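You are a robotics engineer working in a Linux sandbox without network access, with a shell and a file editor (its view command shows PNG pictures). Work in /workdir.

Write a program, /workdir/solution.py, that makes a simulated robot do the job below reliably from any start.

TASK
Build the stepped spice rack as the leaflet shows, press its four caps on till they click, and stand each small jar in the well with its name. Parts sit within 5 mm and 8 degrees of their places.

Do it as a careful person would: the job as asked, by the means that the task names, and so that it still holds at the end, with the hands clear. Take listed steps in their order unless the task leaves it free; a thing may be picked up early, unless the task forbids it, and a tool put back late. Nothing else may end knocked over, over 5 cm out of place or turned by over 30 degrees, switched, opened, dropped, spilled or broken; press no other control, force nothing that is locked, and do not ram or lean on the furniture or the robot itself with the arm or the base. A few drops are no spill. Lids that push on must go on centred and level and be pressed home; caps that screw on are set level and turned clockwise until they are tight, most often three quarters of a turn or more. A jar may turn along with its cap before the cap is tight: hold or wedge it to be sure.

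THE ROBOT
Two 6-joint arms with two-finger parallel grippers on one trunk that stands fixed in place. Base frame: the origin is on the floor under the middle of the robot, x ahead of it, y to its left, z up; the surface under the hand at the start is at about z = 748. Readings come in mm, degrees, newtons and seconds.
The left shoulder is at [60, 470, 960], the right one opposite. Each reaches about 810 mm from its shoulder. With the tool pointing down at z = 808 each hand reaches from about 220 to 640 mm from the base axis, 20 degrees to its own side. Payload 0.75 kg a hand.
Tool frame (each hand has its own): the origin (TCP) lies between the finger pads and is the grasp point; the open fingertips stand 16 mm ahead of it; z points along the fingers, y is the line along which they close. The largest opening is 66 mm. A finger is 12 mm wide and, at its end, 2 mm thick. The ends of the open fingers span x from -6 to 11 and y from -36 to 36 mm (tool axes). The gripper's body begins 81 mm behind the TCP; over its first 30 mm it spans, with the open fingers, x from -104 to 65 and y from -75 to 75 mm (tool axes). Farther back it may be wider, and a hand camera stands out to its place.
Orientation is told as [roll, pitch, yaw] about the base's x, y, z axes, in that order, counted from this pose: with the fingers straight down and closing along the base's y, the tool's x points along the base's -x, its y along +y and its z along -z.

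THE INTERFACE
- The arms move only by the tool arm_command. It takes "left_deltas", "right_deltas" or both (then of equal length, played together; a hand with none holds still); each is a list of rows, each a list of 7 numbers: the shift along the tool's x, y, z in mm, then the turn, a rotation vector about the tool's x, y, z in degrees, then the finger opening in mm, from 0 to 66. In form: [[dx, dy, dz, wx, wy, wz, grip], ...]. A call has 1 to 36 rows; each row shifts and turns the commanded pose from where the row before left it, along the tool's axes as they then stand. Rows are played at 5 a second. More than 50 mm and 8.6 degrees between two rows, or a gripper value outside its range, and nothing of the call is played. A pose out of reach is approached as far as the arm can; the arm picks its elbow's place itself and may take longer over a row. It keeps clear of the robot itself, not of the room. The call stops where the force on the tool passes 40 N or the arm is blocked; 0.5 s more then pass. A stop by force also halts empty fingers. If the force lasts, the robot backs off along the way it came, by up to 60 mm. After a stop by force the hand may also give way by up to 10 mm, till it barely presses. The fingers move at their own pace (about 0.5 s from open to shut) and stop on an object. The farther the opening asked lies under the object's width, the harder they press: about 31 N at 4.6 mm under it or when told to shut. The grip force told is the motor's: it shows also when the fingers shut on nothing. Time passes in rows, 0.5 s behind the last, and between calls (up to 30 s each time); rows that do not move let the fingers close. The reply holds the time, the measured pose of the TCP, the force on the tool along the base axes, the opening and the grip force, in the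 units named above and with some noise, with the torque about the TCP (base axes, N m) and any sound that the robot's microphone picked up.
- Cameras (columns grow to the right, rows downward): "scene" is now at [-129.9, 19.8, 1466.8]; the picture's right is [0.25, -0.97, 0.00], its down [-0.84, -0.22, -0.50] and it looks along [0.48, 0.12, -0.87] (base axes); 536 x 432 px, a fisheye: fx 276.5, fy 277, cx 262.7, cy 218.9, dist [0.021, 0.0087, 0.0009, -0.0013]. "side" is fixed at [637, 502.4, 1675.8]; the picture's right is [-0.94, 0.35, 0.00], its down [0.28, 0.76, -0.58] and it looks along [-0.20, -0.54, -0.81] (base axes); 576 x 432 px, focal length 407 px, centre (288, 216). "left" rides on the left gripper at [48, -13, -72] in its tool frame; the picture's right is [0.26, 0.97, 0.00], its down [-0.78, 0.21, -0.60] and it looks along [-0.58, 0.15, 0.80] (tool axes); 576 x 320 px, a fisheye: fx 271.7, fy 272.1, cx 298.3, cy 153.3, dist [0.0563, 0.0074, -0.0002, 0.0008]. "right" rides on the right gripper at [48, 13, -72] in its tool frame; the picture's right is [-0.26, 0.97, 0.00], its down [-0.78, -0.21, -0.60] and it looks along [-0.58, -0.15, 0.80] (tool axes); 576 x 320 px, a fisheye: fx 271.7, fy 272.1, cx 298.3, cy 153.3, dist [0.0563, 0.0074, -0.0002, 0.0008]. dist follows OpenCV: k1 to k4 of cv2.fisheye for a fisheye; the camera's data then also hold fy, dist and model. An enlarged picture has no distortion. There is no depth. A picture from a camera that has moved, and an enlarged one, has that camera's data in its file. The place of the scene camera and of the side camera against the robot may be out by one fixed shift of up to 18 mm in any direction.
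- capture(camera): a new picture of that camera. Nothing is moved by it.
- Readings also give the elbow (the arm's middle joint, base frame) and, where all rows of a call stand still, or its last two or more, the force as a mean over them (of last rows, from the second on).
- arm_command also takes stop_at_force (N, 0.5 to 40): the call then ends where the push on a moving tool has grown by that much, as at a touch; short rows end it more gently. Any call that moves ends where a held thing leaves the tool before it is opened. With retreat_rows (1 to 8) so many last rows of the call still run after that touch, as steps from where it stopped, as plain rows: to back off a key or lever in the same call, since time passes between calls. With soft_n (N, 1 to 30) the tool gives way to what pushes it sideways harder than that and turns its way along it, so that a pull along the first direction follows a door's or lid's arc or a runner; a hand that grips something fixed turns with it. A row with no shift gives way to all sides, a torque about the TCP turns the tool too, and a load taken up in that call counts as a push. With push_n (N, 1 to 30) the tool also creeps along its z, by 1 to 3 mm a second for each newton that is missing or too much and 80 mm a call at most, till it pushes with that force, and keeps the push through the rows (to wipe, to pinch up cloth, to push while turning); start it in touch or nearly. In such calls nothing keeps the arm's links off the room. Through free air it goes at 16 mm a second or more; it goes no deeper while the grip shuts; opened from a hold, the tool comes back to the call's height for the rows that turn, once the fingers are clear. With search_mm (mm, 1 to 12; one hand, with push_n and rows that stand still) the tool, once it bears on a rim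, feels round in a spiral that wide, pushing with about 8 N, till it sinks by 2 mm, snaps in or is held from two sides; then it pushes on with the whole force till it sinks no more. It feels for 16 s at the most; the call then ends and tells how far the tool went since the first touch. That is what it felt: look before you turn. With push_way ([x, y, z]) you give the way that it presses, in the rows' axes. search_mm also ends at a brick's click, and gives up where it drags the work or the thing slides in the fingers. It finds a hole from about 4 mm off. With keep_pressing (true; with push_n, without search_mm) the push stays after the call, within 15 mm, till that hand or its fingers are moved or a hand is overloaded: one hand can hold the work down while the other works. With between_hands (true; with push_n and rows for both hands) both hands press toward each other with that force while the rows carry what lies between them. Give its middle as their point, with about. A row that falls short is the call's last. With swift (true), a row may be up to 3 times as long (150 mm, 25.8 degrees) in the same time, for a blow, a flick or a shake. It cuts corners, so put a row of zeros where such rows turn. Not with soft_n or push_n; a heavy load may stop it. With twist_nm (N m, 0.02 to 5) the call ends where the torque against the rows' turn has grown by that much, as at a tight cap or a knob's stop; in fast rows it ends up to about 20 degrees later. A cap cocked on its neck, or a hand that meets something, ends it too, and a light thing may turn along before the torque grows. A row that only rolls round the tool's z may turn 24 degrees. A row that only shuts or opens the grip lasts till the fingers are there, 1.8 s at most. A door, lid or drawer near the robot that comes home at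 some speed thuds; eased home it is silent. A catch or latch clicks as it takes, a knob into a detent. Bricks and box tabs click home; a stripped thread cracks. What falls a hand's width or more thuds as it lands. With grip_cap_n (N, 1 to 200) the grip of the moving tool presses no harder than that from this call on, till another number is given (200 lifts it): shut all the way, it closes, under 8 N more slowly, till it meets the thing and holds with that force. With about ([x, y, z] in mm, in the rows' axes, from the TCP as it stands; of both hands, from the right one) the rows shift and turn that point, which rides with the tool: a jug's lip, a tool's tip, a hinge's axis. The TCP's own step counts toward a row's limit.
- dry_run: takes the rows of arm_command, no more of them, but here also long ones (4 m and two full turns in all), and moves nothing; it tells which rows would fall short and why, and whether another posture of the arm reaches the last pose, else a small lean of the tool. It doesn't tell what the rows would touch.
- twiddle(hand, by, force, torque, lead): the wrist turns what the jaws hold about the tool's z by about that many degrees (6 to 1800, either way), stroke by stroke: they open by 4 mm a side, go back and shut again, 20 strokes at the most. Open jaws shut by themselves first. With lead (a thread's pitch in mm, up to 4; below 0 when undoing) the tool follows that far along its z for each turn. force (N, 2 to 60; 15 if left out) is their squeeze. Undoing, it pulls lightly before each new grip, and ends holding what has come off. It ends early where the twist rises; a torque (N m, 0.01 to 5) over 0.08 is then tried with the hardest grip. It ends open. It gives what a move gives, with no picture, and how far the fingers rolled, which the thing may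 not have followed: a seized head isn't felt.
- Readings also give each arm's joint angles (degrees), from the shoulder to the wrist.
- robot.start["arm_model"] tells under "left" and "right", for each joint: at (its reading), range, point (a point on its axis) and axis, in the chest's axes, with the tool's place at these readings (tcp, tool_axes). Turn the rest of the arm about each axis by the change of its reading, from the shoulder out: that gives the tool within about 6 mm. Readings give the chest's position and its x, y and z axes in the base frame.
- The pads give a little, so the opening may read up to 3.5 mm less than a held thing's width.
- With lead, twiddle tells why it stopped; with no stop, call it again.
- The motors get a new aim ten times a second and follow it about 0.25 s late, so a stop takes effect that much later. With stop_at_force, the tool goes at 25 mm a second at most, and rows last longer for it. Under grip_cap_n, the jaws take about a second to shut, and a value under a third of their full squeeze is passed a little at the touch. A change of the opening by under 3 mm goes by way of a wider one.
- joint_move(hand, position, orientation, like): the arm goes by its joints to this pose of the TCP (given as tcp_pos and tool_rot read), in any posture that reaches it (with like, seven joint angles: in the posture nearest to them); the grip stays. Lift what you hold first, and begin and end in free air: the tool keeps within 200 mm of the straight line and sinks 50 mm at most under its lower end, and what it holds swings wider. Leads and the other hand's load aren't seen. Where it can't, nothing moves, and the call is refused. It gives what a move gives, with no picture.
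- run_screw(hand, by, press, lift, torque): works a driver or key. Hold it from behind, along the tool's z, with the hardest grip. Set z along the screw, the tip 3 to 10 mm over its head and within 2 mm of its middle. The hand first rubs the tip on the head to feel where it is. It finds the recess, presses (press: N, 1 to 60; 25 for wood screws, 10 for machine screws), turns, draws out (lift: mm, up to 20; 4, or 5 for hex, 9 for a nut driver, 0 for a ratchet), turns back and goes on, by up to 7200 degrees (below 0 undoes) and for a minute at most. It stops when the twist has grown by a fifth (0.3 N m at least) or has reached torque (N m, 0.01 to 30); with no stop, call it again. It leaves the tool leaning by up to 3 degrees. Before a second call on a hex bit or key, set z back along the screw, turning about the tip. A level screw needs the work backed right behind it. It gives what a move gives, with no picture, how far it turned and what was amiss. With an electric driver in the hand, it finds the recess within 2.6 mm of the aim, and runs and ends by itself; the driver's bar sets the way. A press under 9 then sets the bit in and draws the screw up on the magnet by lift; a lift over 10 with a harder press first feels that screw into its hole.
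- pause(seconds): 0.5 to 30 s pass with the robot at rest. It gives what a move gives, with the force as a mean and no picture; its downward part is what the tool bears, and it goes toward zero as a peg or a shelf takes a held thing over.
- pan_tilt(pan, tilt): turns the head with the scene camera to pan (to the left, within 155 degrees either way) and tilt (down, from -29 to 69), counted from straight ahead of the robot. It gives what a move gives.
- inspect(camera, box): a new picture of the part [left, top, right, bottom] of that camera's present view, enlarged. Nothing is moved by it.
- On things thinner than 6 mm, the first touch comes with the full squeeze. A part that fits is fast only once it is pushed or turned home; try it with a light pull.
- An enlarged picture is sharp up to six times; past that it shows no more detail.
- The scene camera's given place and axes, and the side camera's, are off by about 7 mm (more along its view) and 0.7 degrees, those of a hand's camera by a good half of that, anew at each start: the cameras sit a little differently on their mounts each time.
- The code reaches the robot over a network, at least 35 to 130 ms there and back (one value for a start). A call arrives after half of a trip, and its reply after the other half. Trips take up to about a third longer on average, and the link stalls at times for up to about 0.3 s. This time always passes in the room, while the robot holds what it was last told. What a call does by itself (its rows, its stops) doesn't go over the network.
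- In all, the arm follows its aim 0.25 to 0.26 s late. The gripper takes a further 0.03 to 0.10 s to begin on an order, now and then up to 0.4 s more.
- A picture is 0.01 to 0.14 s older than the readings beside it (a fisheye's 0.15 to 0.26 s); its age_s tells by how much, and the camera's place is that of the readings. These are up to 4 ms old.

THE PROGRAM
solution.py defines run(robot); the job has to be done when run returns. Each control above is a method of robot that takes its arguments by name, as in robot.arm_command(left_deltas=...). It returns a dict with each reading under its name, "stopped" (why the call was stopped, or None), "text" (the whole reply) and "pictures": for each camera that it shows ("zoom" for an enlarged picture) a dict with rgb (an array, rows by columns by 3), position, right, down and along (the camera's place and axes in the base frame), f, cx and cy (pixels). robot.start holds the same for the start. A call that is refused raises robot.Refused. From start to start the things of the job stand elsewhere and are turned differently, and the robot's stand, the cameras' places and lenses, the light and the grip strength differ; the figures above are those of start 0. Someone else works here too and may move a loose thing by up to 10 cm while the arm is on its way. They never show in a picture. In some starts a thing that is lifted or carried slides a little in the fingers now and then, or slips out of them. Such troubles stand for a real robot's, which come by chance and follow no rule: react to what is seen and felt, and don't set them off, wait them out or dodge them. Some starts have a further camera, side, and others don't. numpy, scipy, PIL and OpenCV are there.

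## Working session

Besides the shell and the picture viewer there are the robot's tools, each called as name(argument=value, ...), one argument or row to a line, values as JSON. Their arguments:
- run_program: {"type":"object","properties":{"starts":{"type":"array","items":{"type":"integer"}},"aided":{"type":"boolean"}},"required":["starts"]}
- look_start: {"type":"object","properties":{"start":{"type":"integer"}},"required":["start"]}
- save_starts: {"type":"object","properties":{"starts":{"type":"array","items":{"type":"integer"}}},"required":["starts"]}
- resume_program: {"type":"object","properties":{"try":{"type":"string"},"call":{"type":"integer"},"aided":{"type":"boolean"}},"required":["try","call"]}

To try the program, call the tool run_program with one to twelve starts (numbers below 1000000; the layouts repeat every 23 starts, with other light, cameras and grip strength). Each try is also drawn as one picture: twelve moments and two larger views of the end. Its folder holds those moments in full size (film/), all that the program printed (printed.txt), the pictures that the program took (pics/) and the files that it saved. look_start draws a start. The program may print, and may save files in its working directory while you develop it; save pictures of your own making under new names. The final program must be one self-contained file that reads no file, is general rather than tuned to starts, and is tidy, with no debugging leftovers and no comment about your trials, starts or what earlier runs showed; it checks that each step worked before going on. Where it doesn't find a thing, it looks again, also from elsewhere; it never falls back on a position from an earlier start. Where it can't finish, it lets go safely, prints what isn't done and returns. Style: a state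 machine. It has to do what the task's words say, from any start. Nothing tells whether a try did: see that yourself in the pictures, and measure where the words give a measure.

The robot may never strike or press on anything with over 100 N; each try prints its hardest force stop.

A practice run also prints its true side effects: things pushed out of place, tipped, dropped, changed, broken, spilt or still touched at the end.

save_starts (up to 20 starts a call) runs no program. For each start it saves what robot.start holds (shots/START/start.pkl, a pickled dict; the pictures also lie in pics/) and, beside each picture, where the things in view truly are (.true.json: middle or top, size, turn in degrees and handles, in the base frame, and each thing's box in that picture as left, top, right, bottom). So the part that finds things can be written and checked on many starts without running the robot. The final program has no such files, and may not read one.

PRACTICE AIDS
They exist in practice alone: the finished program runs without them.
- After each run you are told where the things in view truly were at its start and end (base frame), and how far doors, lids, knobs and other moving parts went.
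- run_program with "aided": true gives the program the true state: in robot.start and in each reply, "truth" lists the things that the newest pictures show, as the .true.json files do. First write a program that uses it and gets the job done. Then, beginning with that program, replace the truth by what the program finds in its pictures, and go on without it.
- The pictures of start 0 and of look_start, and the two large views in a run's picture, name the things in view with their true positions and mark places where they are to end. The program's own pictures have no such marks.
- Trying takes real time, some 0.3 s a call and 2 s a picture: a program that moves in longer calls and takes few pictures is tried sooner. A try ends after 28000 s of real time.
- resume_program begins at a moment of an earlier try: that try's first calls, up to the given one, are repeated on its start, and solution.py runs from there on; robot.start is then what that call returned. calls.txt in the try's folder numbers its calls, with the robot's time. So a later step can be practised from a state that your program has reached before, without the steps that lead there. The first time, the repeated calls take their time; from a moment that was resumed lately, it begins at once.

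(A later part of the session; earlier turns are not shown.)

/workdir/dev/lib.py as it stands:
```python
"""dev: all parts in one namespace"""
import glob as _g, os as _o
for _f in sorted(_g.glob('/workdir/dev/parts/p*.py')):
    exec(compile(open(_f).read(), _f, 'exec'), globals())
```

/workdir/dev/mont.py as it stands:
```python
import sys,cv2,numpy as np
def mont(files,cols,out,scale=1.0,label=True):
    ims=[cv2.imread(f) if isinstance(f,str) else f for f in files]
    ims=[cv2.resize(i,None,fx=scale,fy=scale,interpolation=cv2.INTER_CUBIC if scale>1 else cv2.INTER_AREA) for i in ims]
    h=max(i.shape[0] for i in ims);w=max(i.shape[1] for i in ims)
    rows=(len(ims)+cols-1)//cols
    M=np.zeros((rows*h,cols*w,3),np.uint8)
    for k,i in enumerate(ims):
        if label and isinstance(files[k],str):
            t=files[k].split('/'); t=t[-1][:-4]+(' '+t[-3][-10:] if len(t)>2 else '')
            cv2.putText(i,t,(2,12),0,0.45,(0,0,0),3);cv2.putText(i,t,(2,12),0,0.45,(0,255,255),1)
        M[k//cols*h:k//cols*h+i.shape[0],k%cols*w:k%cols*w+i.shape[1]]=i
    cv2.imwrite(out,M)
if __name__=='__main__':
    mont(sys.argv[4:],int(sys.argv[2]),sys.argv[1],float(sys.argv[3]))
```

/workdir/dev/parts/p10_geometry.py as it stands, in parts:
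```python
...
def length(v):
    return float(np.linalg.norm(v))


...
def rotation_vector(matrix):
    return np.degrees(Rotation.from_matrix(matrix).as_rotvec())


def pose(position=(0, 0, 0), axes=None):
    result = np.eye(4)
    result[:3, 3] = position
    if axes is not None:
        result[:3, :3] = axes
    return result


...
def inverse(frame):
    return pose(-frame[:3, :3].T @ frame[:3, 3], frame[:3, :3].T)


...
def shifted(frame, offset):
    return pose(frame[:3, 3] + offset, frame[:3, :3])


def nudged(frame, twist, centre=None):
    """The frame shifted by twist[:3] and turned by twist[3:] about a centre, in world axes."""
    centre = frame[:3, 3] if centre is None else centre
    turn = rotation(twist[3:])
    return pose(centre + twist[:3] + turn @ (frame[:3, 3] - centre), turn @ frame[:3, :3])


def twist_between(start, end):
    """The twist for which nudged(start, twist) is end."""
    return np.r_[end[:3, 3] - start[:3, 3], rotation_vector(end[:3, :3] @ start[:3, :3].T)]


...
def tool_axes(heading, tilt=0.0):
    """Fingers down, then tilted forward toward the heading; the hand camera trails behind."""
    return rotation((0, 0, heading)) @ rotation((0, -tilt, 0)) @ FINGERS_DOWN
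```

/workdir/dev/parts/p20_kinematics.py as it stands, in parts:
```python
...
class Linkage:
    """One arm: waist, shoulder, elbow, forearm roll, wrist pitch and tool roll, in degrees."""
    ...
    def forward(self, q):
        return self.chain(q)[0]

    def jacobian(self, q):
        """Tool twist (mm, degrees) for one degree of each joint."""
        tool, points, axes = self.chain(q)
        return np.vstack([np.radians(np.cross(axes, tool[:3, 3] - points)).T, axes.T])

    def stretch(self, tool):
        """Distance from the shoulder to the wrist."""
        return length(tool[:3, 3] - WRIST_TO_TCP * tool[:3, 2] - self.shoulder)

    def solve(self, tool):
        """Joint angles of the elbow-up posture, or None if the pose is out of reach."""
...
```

View /workdir/v/a.png

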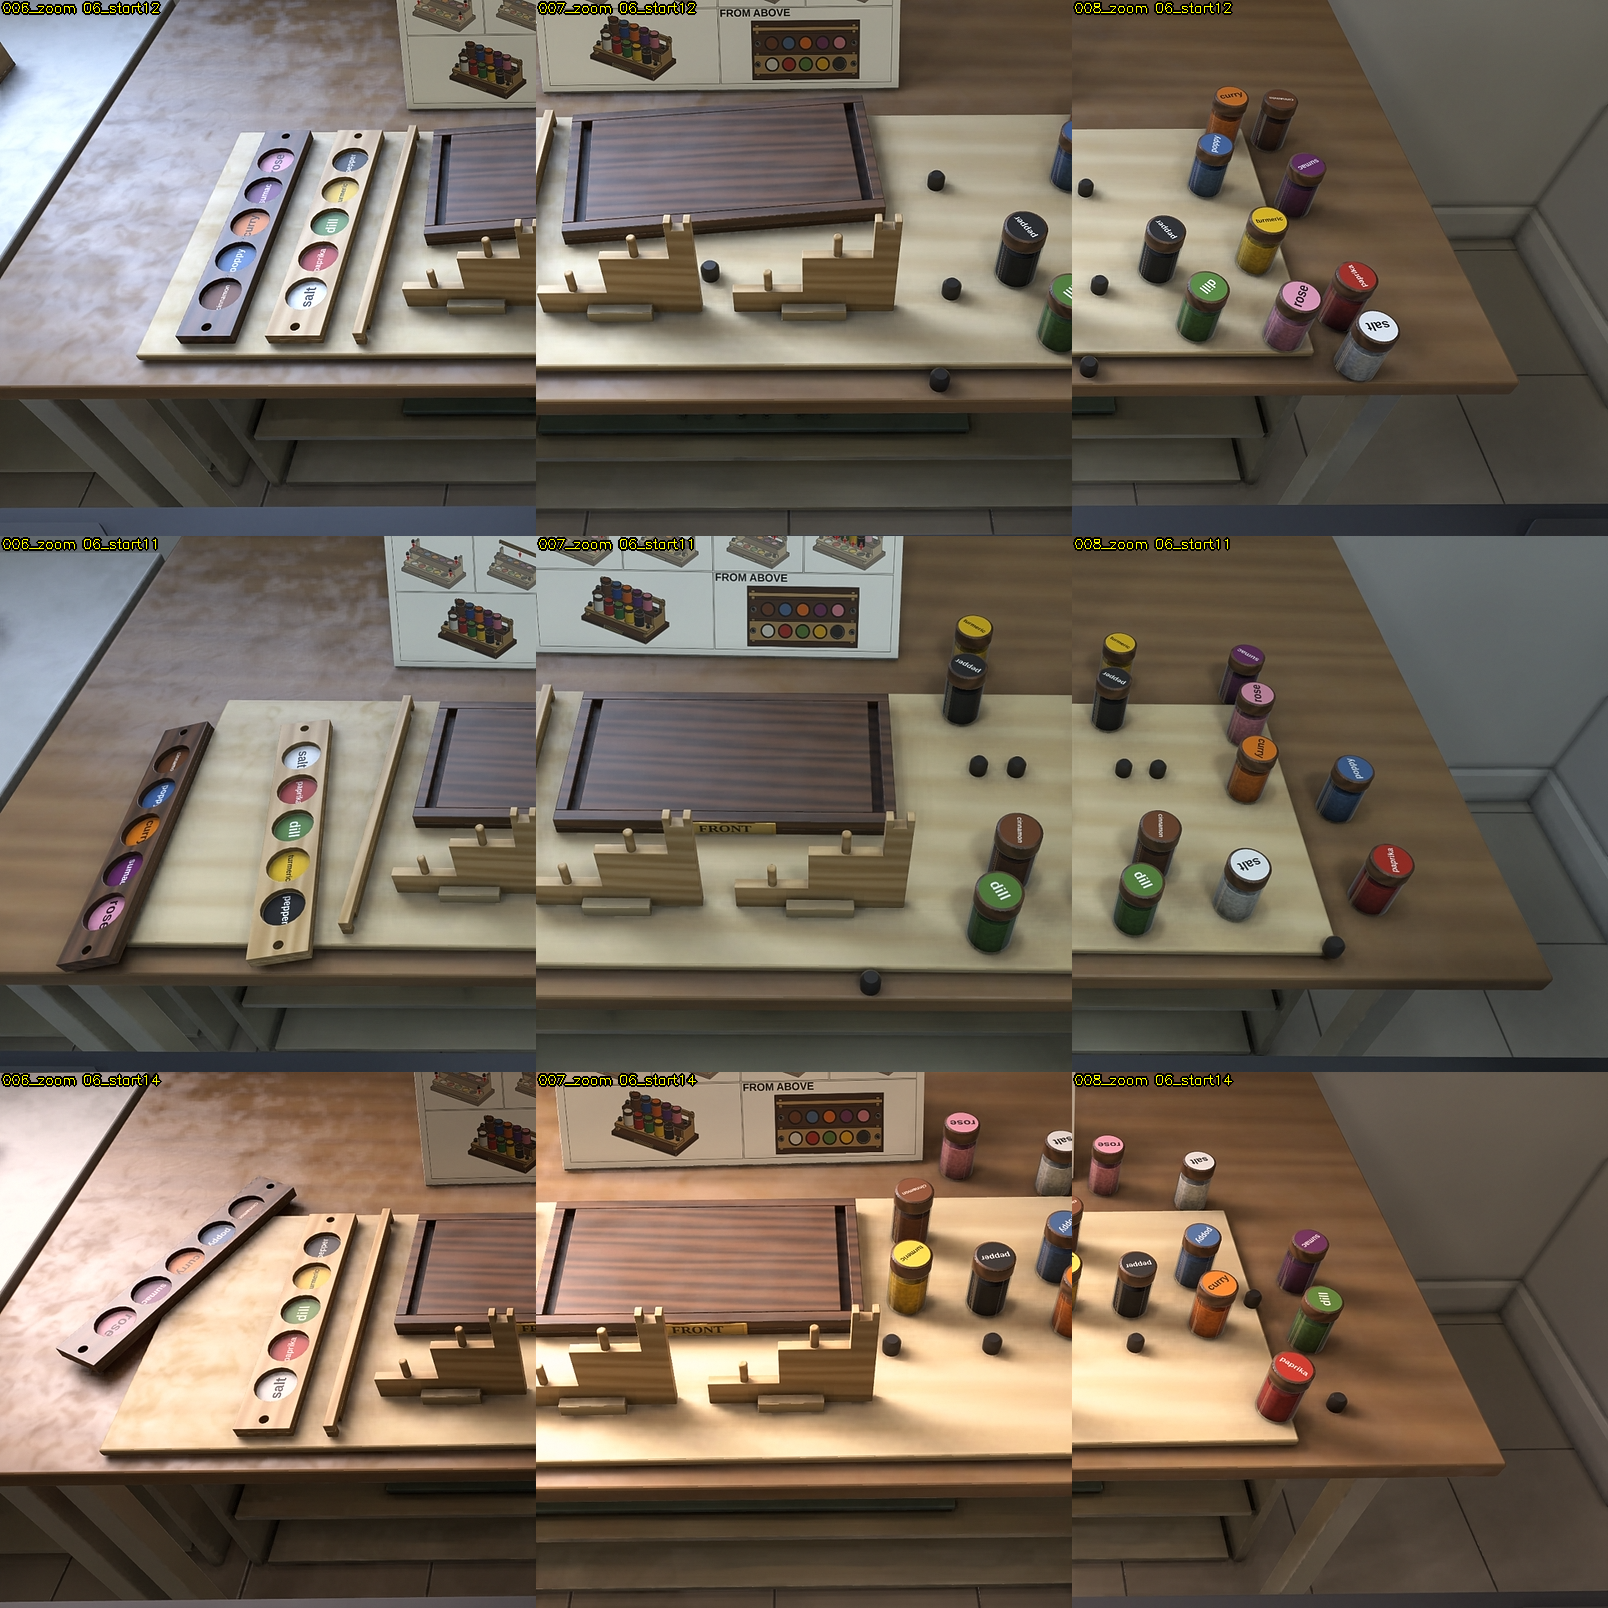

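```bash
cd /workdir; cat > dev/raw.py <<'E'
import sys,pickle,time; sys.path.insert(0,'/workdir/dev')
from lib import *
def rpy(R): return Rotation.from_matrix(R@FINGERS_DOWN).as_euler('xyz',degrees=True).tolist()
def read(r,h): return pose(r[h+'_tcp_pos'],Rotation.from_euler('xyz',r[h+'_tool_rot'],degrees=True).as_matrix()@FINGERS_DOWN)
LK={'left':Linkage([60,470,960],True),'right':Linkage([60,-470,960],False)}
class Raw:
    def __init__(s,robot): s.r=robot; s.cmd={}; s.log=[]; s.grip={'left':66,'right':66}; s.last=robot.start
    def rec(s,kind,h,r,**k):
        s.log.append(dict(kind=kind,h=h,r=r,cmd={a:b.copy() for a,b in s.cmd.items()},**k)); 
        if 'left_tcp_pos' in r: s.last=r
        return r
    def jm(s,h,T):
        r=s.r.joint_move(hand=h,position=T[:3,3].tolist(),orientation=rpy(T[:3,:3])); s.cmd[h]=T.copy(); return s.rec('jm',h,r)
    def go(s,h,T,step=40,still=0,grip=None,**k):
        if grip is not None: s.grip[h]=grip
        A=s.cmd[h]; tw=twist_between(A,T); n=max(1,int(np.ceil(max(length(tw[:3])/step,length(tw[3:])/8))))
        rows=[];P=A
        for i in range(1,n+1):
            N=nudged(A,tw*i/n); D=inverse(P)@N; rows.append([*D[:3,3],*rotation_vector(D[:3,:3]),s.grip[h]]); P=N
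        rows+=[[0]*6+[s.grip[h]]]*still
        r=s.r.arm_command(**{h+'_deltas':[[float(x) for x in w] for w in rows]},**k); s.cmd[h]=T.copy(); 
        if r['stopped']: print('STOP',r['stopped'])
        return s.rec('go',h,r,n=n)
    def cap(s,c,**k): return s.rec('cap',c,s.r.capture(camera=c),state=s.last,**k)
    def zoom(s,c,box,**k): return s.rec('zoom',c,s.r.inspect(camera=c,box=[int(b) for b in box]),state=s.last,**k)
    def zoom_at(s,c,p,X,w,**k):
        d=np.array(X)-p['position']; x,y,z=d@p['right'],d@p['down'],d@p['along']
        rr=np.hypot(x,y); th=np.arctan2(rr,z); th=th*(1+p['dist'][0]*th**2+p['dist'][1]*th**4)
        u,v=p['cx']+p['f']*th*x/rr,p['cy']+p['f']*th*y/rr
        H,W=p['rgb'].shape[:2]
        return s.zoom(c,[max(0,u-w),max(0,v-w),min(W,u+w),min(H,v+w)],**k)
    def save(s): pickle.dump(s.log,open('log.pkl','wb'))
E
cat > solution.py <<'E'
import sys; sys.path.insert(0,'/workdir/dev')
from raw import *
def run(robot):
    R=Raw(robot); rng=np.random.default_rng(1)
    P=np.array([t for t in robot.start['truth']['things'] if 'plinth' in t['name']][0]['centre']) if isinstance(robot.start['truth'],dict) else np.array([t for t in robot.start['truth'] if 'plinth' in t['name']][0]['centre'])
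    park={h:pose([150,720*s,1100],tool_axes(60*s)) for h,s in [('left',1),('right',-1)]}
    for h in HANDS: R.jm(h,park[h])
    robot.pan_tilt(pan=0,tilt=48)
    p=R.cap('scene')['pictures']['scene']
    for X,w in [([480,370,780],72),([480,0,780],75),([480,-370,780],72),(P+[0,100,0],45),(P+[0,-100,0],45),(P+[-165,100,30],45),(P+[-165,-100,30],45),(P+[-60,280,0],45)]: R.zoom_at('scene',p,X,w)
    for h,s in [('left',1),('right',-1)]:
        first=True; k=0
        while k<14:
            X=P+[rng.uniform(-230,0),s*rng.uniform(-20,260),rng.uniform(150,230)]
            aim=P+[-60,s*60,0]-X; hd=np.degrees(np.arctan2(aim[1],aim[0]))+rng.uniform(-40,40)
            T=pose(X,tool_axes(hd,rng.uniform(-10,30)))
            q=LK[h].solve(T)
            if q is None or LK[h].stretch(T)>590 or (q<JOINT_LOW).any() or (q>JOINT_HIGH).any() or abs(q[5])>130: continue
            k+=1
            if first: R.jm(h,shifted(T,[0,0,30])); first=False
            R.go(h,T,still=2)
            R.cap(h); R.zoom(h,[128,0,448,320])
            for j in range(4):
                T2=LK[h].forward(q+rng.normal(0,1,6)*[.5,.5,.8,1,1,1])
                if LK[h].stretch(T2)<598: R.go(h,T2,still=2)
            if k%2: R.zoom(h,[128,0,448,320])
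        R.jm(h,park[h])
    R.save()
E
```

```text
(no output)
```

run_program(
  starts=[0,22,13],
  aided=true,
)

```text
start 0: the program ran to its end; ended at 227 s after 226 calls; force stops 0; side effects: none; picture: runs/007_start0/film.png
truly, at the start (base frame, mm): spice rack plinth middle [550.0, -60.0, 770.0], turned -90.0 degrees; stepped side middle [385.0, 30.0, 822.0], turned 180.0 degrees; stepped side middle [385.0, -150.0, 822.0], turned 180.0 degrees; small salt jar middle [710.0, -348.0, 783.0], turned -72.0 degrees; small paprika jar middle [345.0, -324.0, 795.0], turned -6.0 degrees; small dill jar middle [337.0, -137.0, 795.0], turned -169.0 degrees; small turmeric jar middle [550.0, -280.0, 795.0], turned -81.0 degrees; small pepper jar middle [681.0, -483.0, 783.0], turned -95.0 degrees; light jar shelf middle [490.0, 210.0, 767.0], turned 0.0 degrees; small cinnamon jar middle [598.0, -538.0, 768.0], turned -180.0 degrees; small poppy jar middle [505.0, -534.0, 783.0], turned 42.0 degrees; small curry jar middle [472.0, -296.0, 795.0], turned -166.0 degrees; small sumac jar middle [326.0, -439.0, 795.0], turned 131.0 degrees; small rose jar middle [515.0, -393.0, 795.0], turned 163.0 degrees; dark jar shelf middle [537.0, 336.0, 767.0], turned -11.0 degrees; notched rail middle [490.0, 143.0, 770.0], turned 0.0 degrees
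truly, at the end (base frame, mm): spice rack plinth middle [550.0, -60.0, 770.0], turned -90.0 degrees; stepped side middle [385.0, 30.0, 822.0], turned 180.0 degrees; stepped side middle [385.0, -150.0, 822.0], turned 180.0 degrees; small salt jar middle [710.0, -348.0, 783.0], turned -72.0 degrees; small paprika jar middle [345.0, -324.0, 795.0], turned -6.0 degrees; small dill jar middle [337.0, -137.0, 795.0], turned -169.0 degrees; small turmeric jar middle [550.0, -280.0, 795.0], turned -81.0 degrees; small pepper jar middle [681.0, -483.0, 783.0], turned -95.0 degrees; light jar shelf middle [490.0, 210.0, 767.0], turned 0.0 degrees; small cinnamon jar middle [598.0, -538.0, 768.0], turned -180.0 degrees; small poppy jar middle [505.0, -534.0, 783.0], turned 42.0 degrees; small curry jar middle [472.0, -296.0, 795.0], turned -166.0 degrees; small sumac jar middle [326.0, -439.0, 795.0], turned 131.0 degrees; small rose jar middle [515.0, -393.0, 795.0], turned 163.0 degrees; dark jar shelf middle [537.0, 336.0, 767.0], turned -11.0 degrees; notched rail middle [490.0, 143.0, 770.0], turned 0.0 degrees

start 22: the program ran to its end; ended at 219 s after 226 calls; force stops 0; side effects: none; picture: runs/007_start22/film.png
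truly, at the start (base frame, mm): spice rack plinth middle [550.0, 40.0, 770.0], turned -90.0 degrees; stepped side middle [385.0, 130.0, 822.0], turned -180.0 degrees; stepped side middle [385.0, -50.0, 822.0], turned -180.0 degrees; small salt jar middle [427.0, 14.0, 795.0], turned 175.0 degrees; small paprika jar middle [583.0, -367.0, 795.0], turned 110.0 degrees; small dill jar middle [491.0, -313.0, 795.0], turned 77.0 degrees; small turmeric jar middle [326.0, -52.0, 795.0], turned -2.0 degrees; small pepper jar middle [697.0, -310.0, 783.0], turned -71.0 degrees; light jar shelf middle [490.0, 310.0, 767.0], turned 0.0 degrees; small cinnamon jar middle [397.0, -351.0, 795.0], turned -26.0 degrees; small poppy jar middle [349.0, -278.0, 795.0], turned 177.0 degrees; small curry jar middle [670.0, -410.0, 783.0], turned 170.0 degrees; small sumac jar middle [413.0, -437.0, 783.0], turned 55.0 degrees; small rose jar middle [473.0, -182.0, 795.0], turned 149.0 degrees; dark jar shelf middle [490.0, 400.0, 767.0], turned 0.0 degrees; notched rail middle [490.0, 243.0, 770.0], turned 0.0 degrees
truly, at the end (base frame, mm): spice rack plinth middle [550.0, 40.0, 770.0], turned -90.0 degrees; stepped side middle [385.0, 130.0, 822.0], turned -180.0 degrees; stepped side middle [385.0, -50.0, 822.0], turned -180.0 degrees; small salt jar middle [427.0, 14.0, 795.0], turned 175.0 degrees; small paprika jar middle [583.0, -367.0, 795.0], turned 110.0 degrees; small dill jar middle [491.0, -313.0, 795.0], turned 77.0 degrees; small turmeric jar middle [326.0, -52.0, 795.0], turned -2.0 degrees; small pepper jar middle [697.0, -310.0, 783.0], turned -71.0 degrees; light jar shelf middle [490.0, 310.0, 767.0], turned 0.0 degrees; small cinnamon jar middle [397.0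, -351.0, 795.0], turned -26.0 degrees; small poppy jar middle [349.0, -278.0, 795.0], turned 177.0 degrees; small curry jar middle [670.0, -410.0, 783.0], turned 170.0 degrees; small sumac jar middle [413.0, -437.0, 783.0], turned 55.0 degrees; small rose jar middle [473.0, -182.0, 795.0], turned 149.0 degrees; dark jar shelf middle [490.0, 400.0, 767.0], turned 0.0 degrees; notched rail middle [490.0, 243.0, 770.0], turned 0.0 degrees

start 13: the program ran to its end; ended at 222 s after 226 calls; force stops 0; side effects: none; picture: runs/007_start13/film.png
truly, at the start (base frame, mm): spice rack plinth middle [500.0, -10.0, 770.0], turned -90.0 degrees; stepped side middle [335.0, 80.0, 822.0], turned -180.0 degrees; stepped side middle [335.0, -100.0, 822.0], turned -180.0 degrees; small salt jar middle [504.0, -212.0, 795.0], turned -145.0 degrees; small paprika jar middle [507.0, -320.0, 795.0], turned 149.0 degrees; small dill jar middle [515.0, -503.0, 768.0], turned 1.0 degrees; small turmeric jar middle [398.0, -333.0, 795.0], turned 129.0 degrees; small pepper jar middle [354.0, -258.0, 795.0], turned -10.0 degrees; light jar shelf middle [440.0, 260.0, 767.0], turned 0.0 degrees; small cinnamon jar middle [520.0, -388.0, 795.0], turned 57.0 degrees; small poppy jar middle [585.0, -502.0, 768.0], turned -2.0 degrees; small curry jar middle [421.0, -414.0, 795.0], turned -173.0 degrees; small sumac jar middle [667.0, -342.0, 783.0], turned -36.0 degrees; small rose jar middle [665.0, -266.0, 783.0], turned -86.0 degrees; dark jar shelf middle [440.0, 350.0, 767.0], turned 0.0 degrees; notched rail middle [440.0, 193.0, 770.0], turned 0.0 degrees
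truly, at the end (base frame, mm): spice rack plinth middle [500.0, -10.0, 770.0], turned -90.0 degrees; stepped side middle [335.0, 80.0, 822.0], turned -180.0 degrees; stepped side middle [335.0, -100.0, 822.0], turned -180.0 degrees; small salt jar middle [504.0, -212.0, 795.0], turned -145.0 degrees; small paprika jar middle [507.0, -320.0, 795.0], turned 149.0 degrees; small dill jar middle [515.0, -503.0, 768.0], turned 1.0 degrees; small turmeric jar middle [398.0, -333.0, 795.0], turned 129.0 degrees; small pepper jar middle [354.0, -258.0, 795.0], turned -10.0 degrees; light jar shelf middle [440.0, 260.0, 767.0], turned 0.0 degrees; small cinnamon jar middle [520.0, -388.0, 795.0], turned 57.0 degrees; small poppy jar middle [585.0, -502.0, 768.0], turned -2.0 degrees; small curry jar middle [421.0, -414.0, 795.0], turned -173.0 degrees; small sumac jar middle [667.0, -342.0, 783.0], turned -36.0 degrees; small rose jar middle [665.0, -266.0, 783.0], turned -86.0 degrees; dark jar shelf middle [440.0, 350.0, 767.0], turned 0.0 degrees; notched rail middle [440.0, 193.0, 770.0], turned 0.0 degrees
```

```bash
cd /workdir; cat > dev/t2.py <<'E'
import sys; sys.path.insert(0,'/workdir/dev')
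from raw import *
from mont import mont
np.set_printoptions(linewidth=200,suppress=True)
for run in ['007_start0','007_start22','007_start13']:
  L=pickle.load(open(f'/workdir/runs/{run}/log.pkl','rb'))
  for h in HANDS:
    D=[];prev=None
    for e in L:
        if e['kind']=='go' and e['h']==h:
            r=e['r']; qc=LK[h].solve(e['cmd'][h]); q=LK[h].solve(read(r,h)); J=LK[h].jacobian(q)
            tau=np.degrees(J[:3]).T@np.array(r[h+'_mean force'])/1000+J[3:].T@np.array(r[h+'_wrist_torque'])
            if prev is not None: D.append((qc-q,tau,q-prev,q,qc))
            prev=q
    E,T,M,Q,QC=[np.array(x) for x in zip(*D)]
    print(run,h)
    for j in range(6):
        A=np.c_[T[:,j],np.ones(len(T))]; c=np.linalg.lstsq(A,E[:,j],rcond=None)[0]
        p=M[:,j]>.15;n=M[:,j]<-.15
        print(' j',j,'err~tau',c.round(3),'res',(E[:,j]-A@c).std().round(3),'| pos: %.2f+-%.2f neg %.2f+-%.2f'%(E[p,j].mean(),E[p,j].std(),E[n,j].mean(),E[n,j].std()),'tau pos %.2f+-%.2f neg %.2f+-%.2f'%(T[p,j].mean(),T[p,j].std(),T[n,j].mean(),T[n,j].std()))
    if run=='007_start0' and h=='left': print(np.c_[M,E][:14].round(2))
L=pickle.load(open(f'/workdir/runs/007_start22/log.pkl','rb'))
ims=[list(e['r']['pictures'].values())[0]['rgb'][:,:,::-1].copy() for e in L if e['kind']=='zoom' and e['h']=='left']
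mont(ims[:9],3,'/workdir/v/a.png')
print({t['name'] for e in L if 'truth' in e['r'] for t in (e['r']['truth']['things'] if isinstance(e['r']['truth'],dict) else e['r']['truth'])})
E
python3 dev/t2.py
```

```text
007_start0 left
 j 0 err~tau [-0.108  0.044] res 0.104 | pos: 0.10+-0.11 neg -0.01+-0.09 tau pos -0.19+-0.26 neg 0.05+-0.39
 j 1 err~tau [-0.022 -0.959] res 0.529 | pos: -0.58+-0.42 neg -1.32+-0.53 tau pos 0.49+-1.28 neg 0.80+-0.65
 j 2 err~tau [-0.067 -0.407] res 0.411 | pos: -0.29+-0.46 neg -0.63+-0.46 tau pos -1.54+-1.98 neg 3.05+-0.89
 j 3 err~tau [-0.783 -0.032] res 0.18 | pos: 0.11+-0.15 neg -0.15+-0.18 tau pos -0.08+-0.10 neg 0.08+-0.11
 j 4 err~tau [-0.03  -0.017] res 0.279 | pos: 0.04+-0.33 neg -0.07+-0.24 tau pos 0.61+-1.95 neg -0.19+-1.93
 j 5 err~tau [-1.724  0.033] res 0.222 | pos: 0.20+-0.18 neg -0.11+-0.18 tau pos -0.01+-0.04 neg 0.01+-0.03
[[  0.14   0.15   0.48   0.29   0.28   0.05   0.12  -0.71  -0.09   0.09   0.01  -0.11]
 [  0.01  -0.1    0.09  -0.84   0.2   -0.14   0.16  -0.71  -0.77   0.08   0.12   0.04]
 [ -0.26   0.02  -0.29   0.52  -0.71   0.88   0.01  -0.75  -0.55   0.05  -0.04   0.42]
 [  0.47  -0.01  -0.93  -0.05  -0.26  -0.71   0.18  -1.7   -0.93  -0.08   0.07   0.04]
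 [ -3.46   2.99  -1.41   6.28  -2.92 -45.28   0.05  -0.53  -0.52   0.06  -0.27   0.04]
 [  0.05   0.04  -0.45  -0.49  -0.49  -0.83   0.09  -0.51  -1.05  -0.14   0.14  -0.08]
 [ -0.01   0.02   0.    -0.     0.7    1.38  -0.03  -0.54  -0.04   0.04   0.11   0.38]
 [  0.11  -0.04   0.55  -0.17   0.21  -1.66   0.08  -0.96  -0.03   0.22   0.19   0.08]
 [  0.17   0.04  -0.51   0.31  -0.54   0.98   0.21  -0.6   -1.1    0.09  -0.1    0.44]
 [ -3.08   8.4  -16.83   9.34  12.1  -35.59  -0.11  -0.47  -0.48   0.31  -0.05  -0.14]
 [  0.11  -0.03   0.4    1.19  -0.72  -0.98   0.16  -1.26  -0.68   0.35   0.38   0.03]
 [  0.06   0.43  -0.    -1.2   -0.41   0.65   0.1   -0.74  -0.17  -0.02  -0.39   0.08]
 [ -0.41   0.33  -0.76  -1.38   0.2    1.13  -0.09  -0.8    0.03   0.07  -0.31  -0.05]
 [  0.5   -0.01   0.01   1.74   1.29  -0.03  -0.02  -1.5   -0.14   0.41   0.06  -0.03]]
007_start0 right
 j 0 err~tau [-0.192 -0.039] res 0.171 | pos: 0.13+-0.11 neg -0.17+-0.11 tau pos -0.23+-0.44 neg 0.06+-0.33
 j 1 err~tau [-0.189 -0.605] res 0.452 | pos: -0.18+-0.20 neg -1.13+-0.38 tau pos 0.13+-0.90 neg 0.35+-0.64
 j 2 err~tau [-0.136 -0.57 ] res 0.277 | pos: -0.24+-0.26 neg -0.98+-0.23 tau pos -1.89+-1.49 neg 2.76+-0.65
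 j 3 err~tau [-0.627 -0.015] res 0.219 | pos: 0.12+-0.22 neg -0.21+-0.16 tau pos -0.09+-0.16 neg 0.15+-0.19
 j 4 err~tau [-0.011  0.094] res 0.258 | pos: 0.22+-0.22 neg -0.02+-0.25 tau pos 0.58+-1.39 neg 0.05+-1.42
 j 5 err~tau [0.079 0.012] res 0.258 | pos: 0.15+-0.20 neg -0.12+-0.25 tau pos -0.01+-0.05 neg 0.01+-0.05
007_start22 left
 j 0 err~tau [-0.106 -0.004] res 0.151 | pos: 0.07+-0.13 neg -0.11+-0.11 tau pos 0.11+-0.46 neg 0.36+-0.40
 j 1 err~tau [-0.009 -0.786] res 0.515 | pos: -0.28+-0.17 neg -1.54+-0.18 tau pos 0.60+-0.91 neg 0.21+-0.48
 j 2 err~tau [-0.114 -0.617] res 0.33 | pos: -0.34+-0.34 neg -1.03+-0.32 tau pos -2.84+-0.77 neg 3.05+-0.79
 j 3 err~tau [-0.528  0.09 ] res 0.208 | pos: 0.22+-0.19 neg -0.03+-0.20 tau pos -0.12+-0.11 neg 0.06+-0.14
 j 4 err~tau [0.006 0.091] res 0.257 | pos: 0.19+-0.23 neg -0.01+-0.21 tau pos 0.45+-1.71 neg -0.27+-1.71
 j 5 err~tau [-2.152 -0.095] res 0.259 | pos: 0.08+-0.25 neg -0.27+-0.17 tau pos -0.02+-0.03 neg 0.02+-0.04
007_start22 right
 j 0 err~tau [-0.103  0.033] res 0.126 | pos: 0.11+-0.07 neg -0.08+-0.09 tau pos -0.23+-0.31 neg 0.22+-0.43
 j 1 err~tau [-0.151 -0.786] res 0.576 | pos: -0.27+-0.25 neg -1.55+-0.59 tau pos 0.16+-1.30 neg 1.20+-1.07
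 j 2 err~tau [-0.129 -0.605] res 0.384 | pos: -0.35+-0.37 neg -0.97+-0.42 tau pos -1.56+-1.70 neg 2.57+-1.08
 j 3 err~tau [-0.49   0.005] res 0.203 | pos: 0.15+-0.19 neg -0.14+-0.16 tau pos -0.09+-0.15 neg 0.10+-0.17
 j 4 err~tau [0.022 0.071] res 0.327 | pos: 0.21+-0.29 neg -0.07+-0.27 tau pos 0.56+-1.86 neg 0.41+-1.70
 j 5 err~tau [-0.94   0.024] res 0.203 | pos: 0.13+-0.15 neg -0.11+-0.18 tau pos -0.00+-0.04 neg -0.00+-0.04
007_start13 left
 j 0 err~tau [-0.026 -0.034] res 0.124 | pos: 0.03+-0.11 neg -0.11+-0.09 tau pos 0.04+-0.42 neg 0.33+-0.50
 j 1 err~tau [ 0.    -0.908] res 0.548 | pos: -0.38+-0.14 neg -1.55+-0.37 tau pos 0.76+-0.76 neg 0.33+-0.54
 j 2 err~tau [-0.126 -0.393] res 0.211 | pos: -0.07+-0.25 neg -0.77+-0.25 tau pos -2.45+-1.33 neg 3.14+-0.85
 j 3 err~tau [-0.488  0.12 ] res 0.229 | pos: 0.29+-0.21 neg -0.00+-0.18 tau pos -0.11+-0.10 neg 0.08+-0.13
 j 4 err~tau [ 0.022 -0.073] res 0.257 | pos: 0.10+-0.17 neg -0.23+-0.23 tau pos 0.70+-1.70 neg -0.25+-1.82
 j 5 err~tau [-1.204 -0.128] res 0.22 | pos: -0.01+-0.16 neg -0.25+-0.20 tau pos -0.01+-0.03 neg 0.01+-0.03
007_start13 right
 j 0 err~tau [-0.117  0.057] res 0.118 | pos: 0.14+-0.10 neg -0.01+-0.10 tau pos -0.11+-0.26 neg 0.00+-0.34
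 j 1 err~tau [-0.011 -0.934] res 0.515 | pos: -0.37+-0.19 neg -1.41+-0.41 tau pos 0.87+-0.81 neg 0.33+-0.98
 j 2 err~tau [-0.094 -0.621] res 0.288 | pos: -0.35+-0.35 neg -0.97+-0.21 tau pos -2.73+-1.35 neg 2.82+-0.85
 j 3 err~tau [-0.688 -0.027] res 0.187 | pos: 0.07+-0.17 neg -0.18+-0.17 tau pos -0.07+-0.14 neg 0.07+-0.10
 j 4 err~tau [-0.052  0.075] res 0.239 | pos: 0.29+-0.20 neg -0.05+-0.18 tau pos -0.39+-2.15 neg -0.30+-1.78
 j 5 err~tau [-1.549  0.006] res 0.228 | pos: 0.16+-0.18 neg -0.13+-0.20 tau pos -0.01+-0.03 neg 0.01+-0.04
{'small cinnamon jar', 'stepped side', 'small curry jar', 'small paprika jar', 'small poppy jar', 'small sumac jar', 'small rose jar', 'notched rail', 'small turmeric jar', 'light jar shelf', 'small dill jar', 'small pepper jar', 'dark jar shelf', 'spice rack plinth', 'small salt jar'}
```

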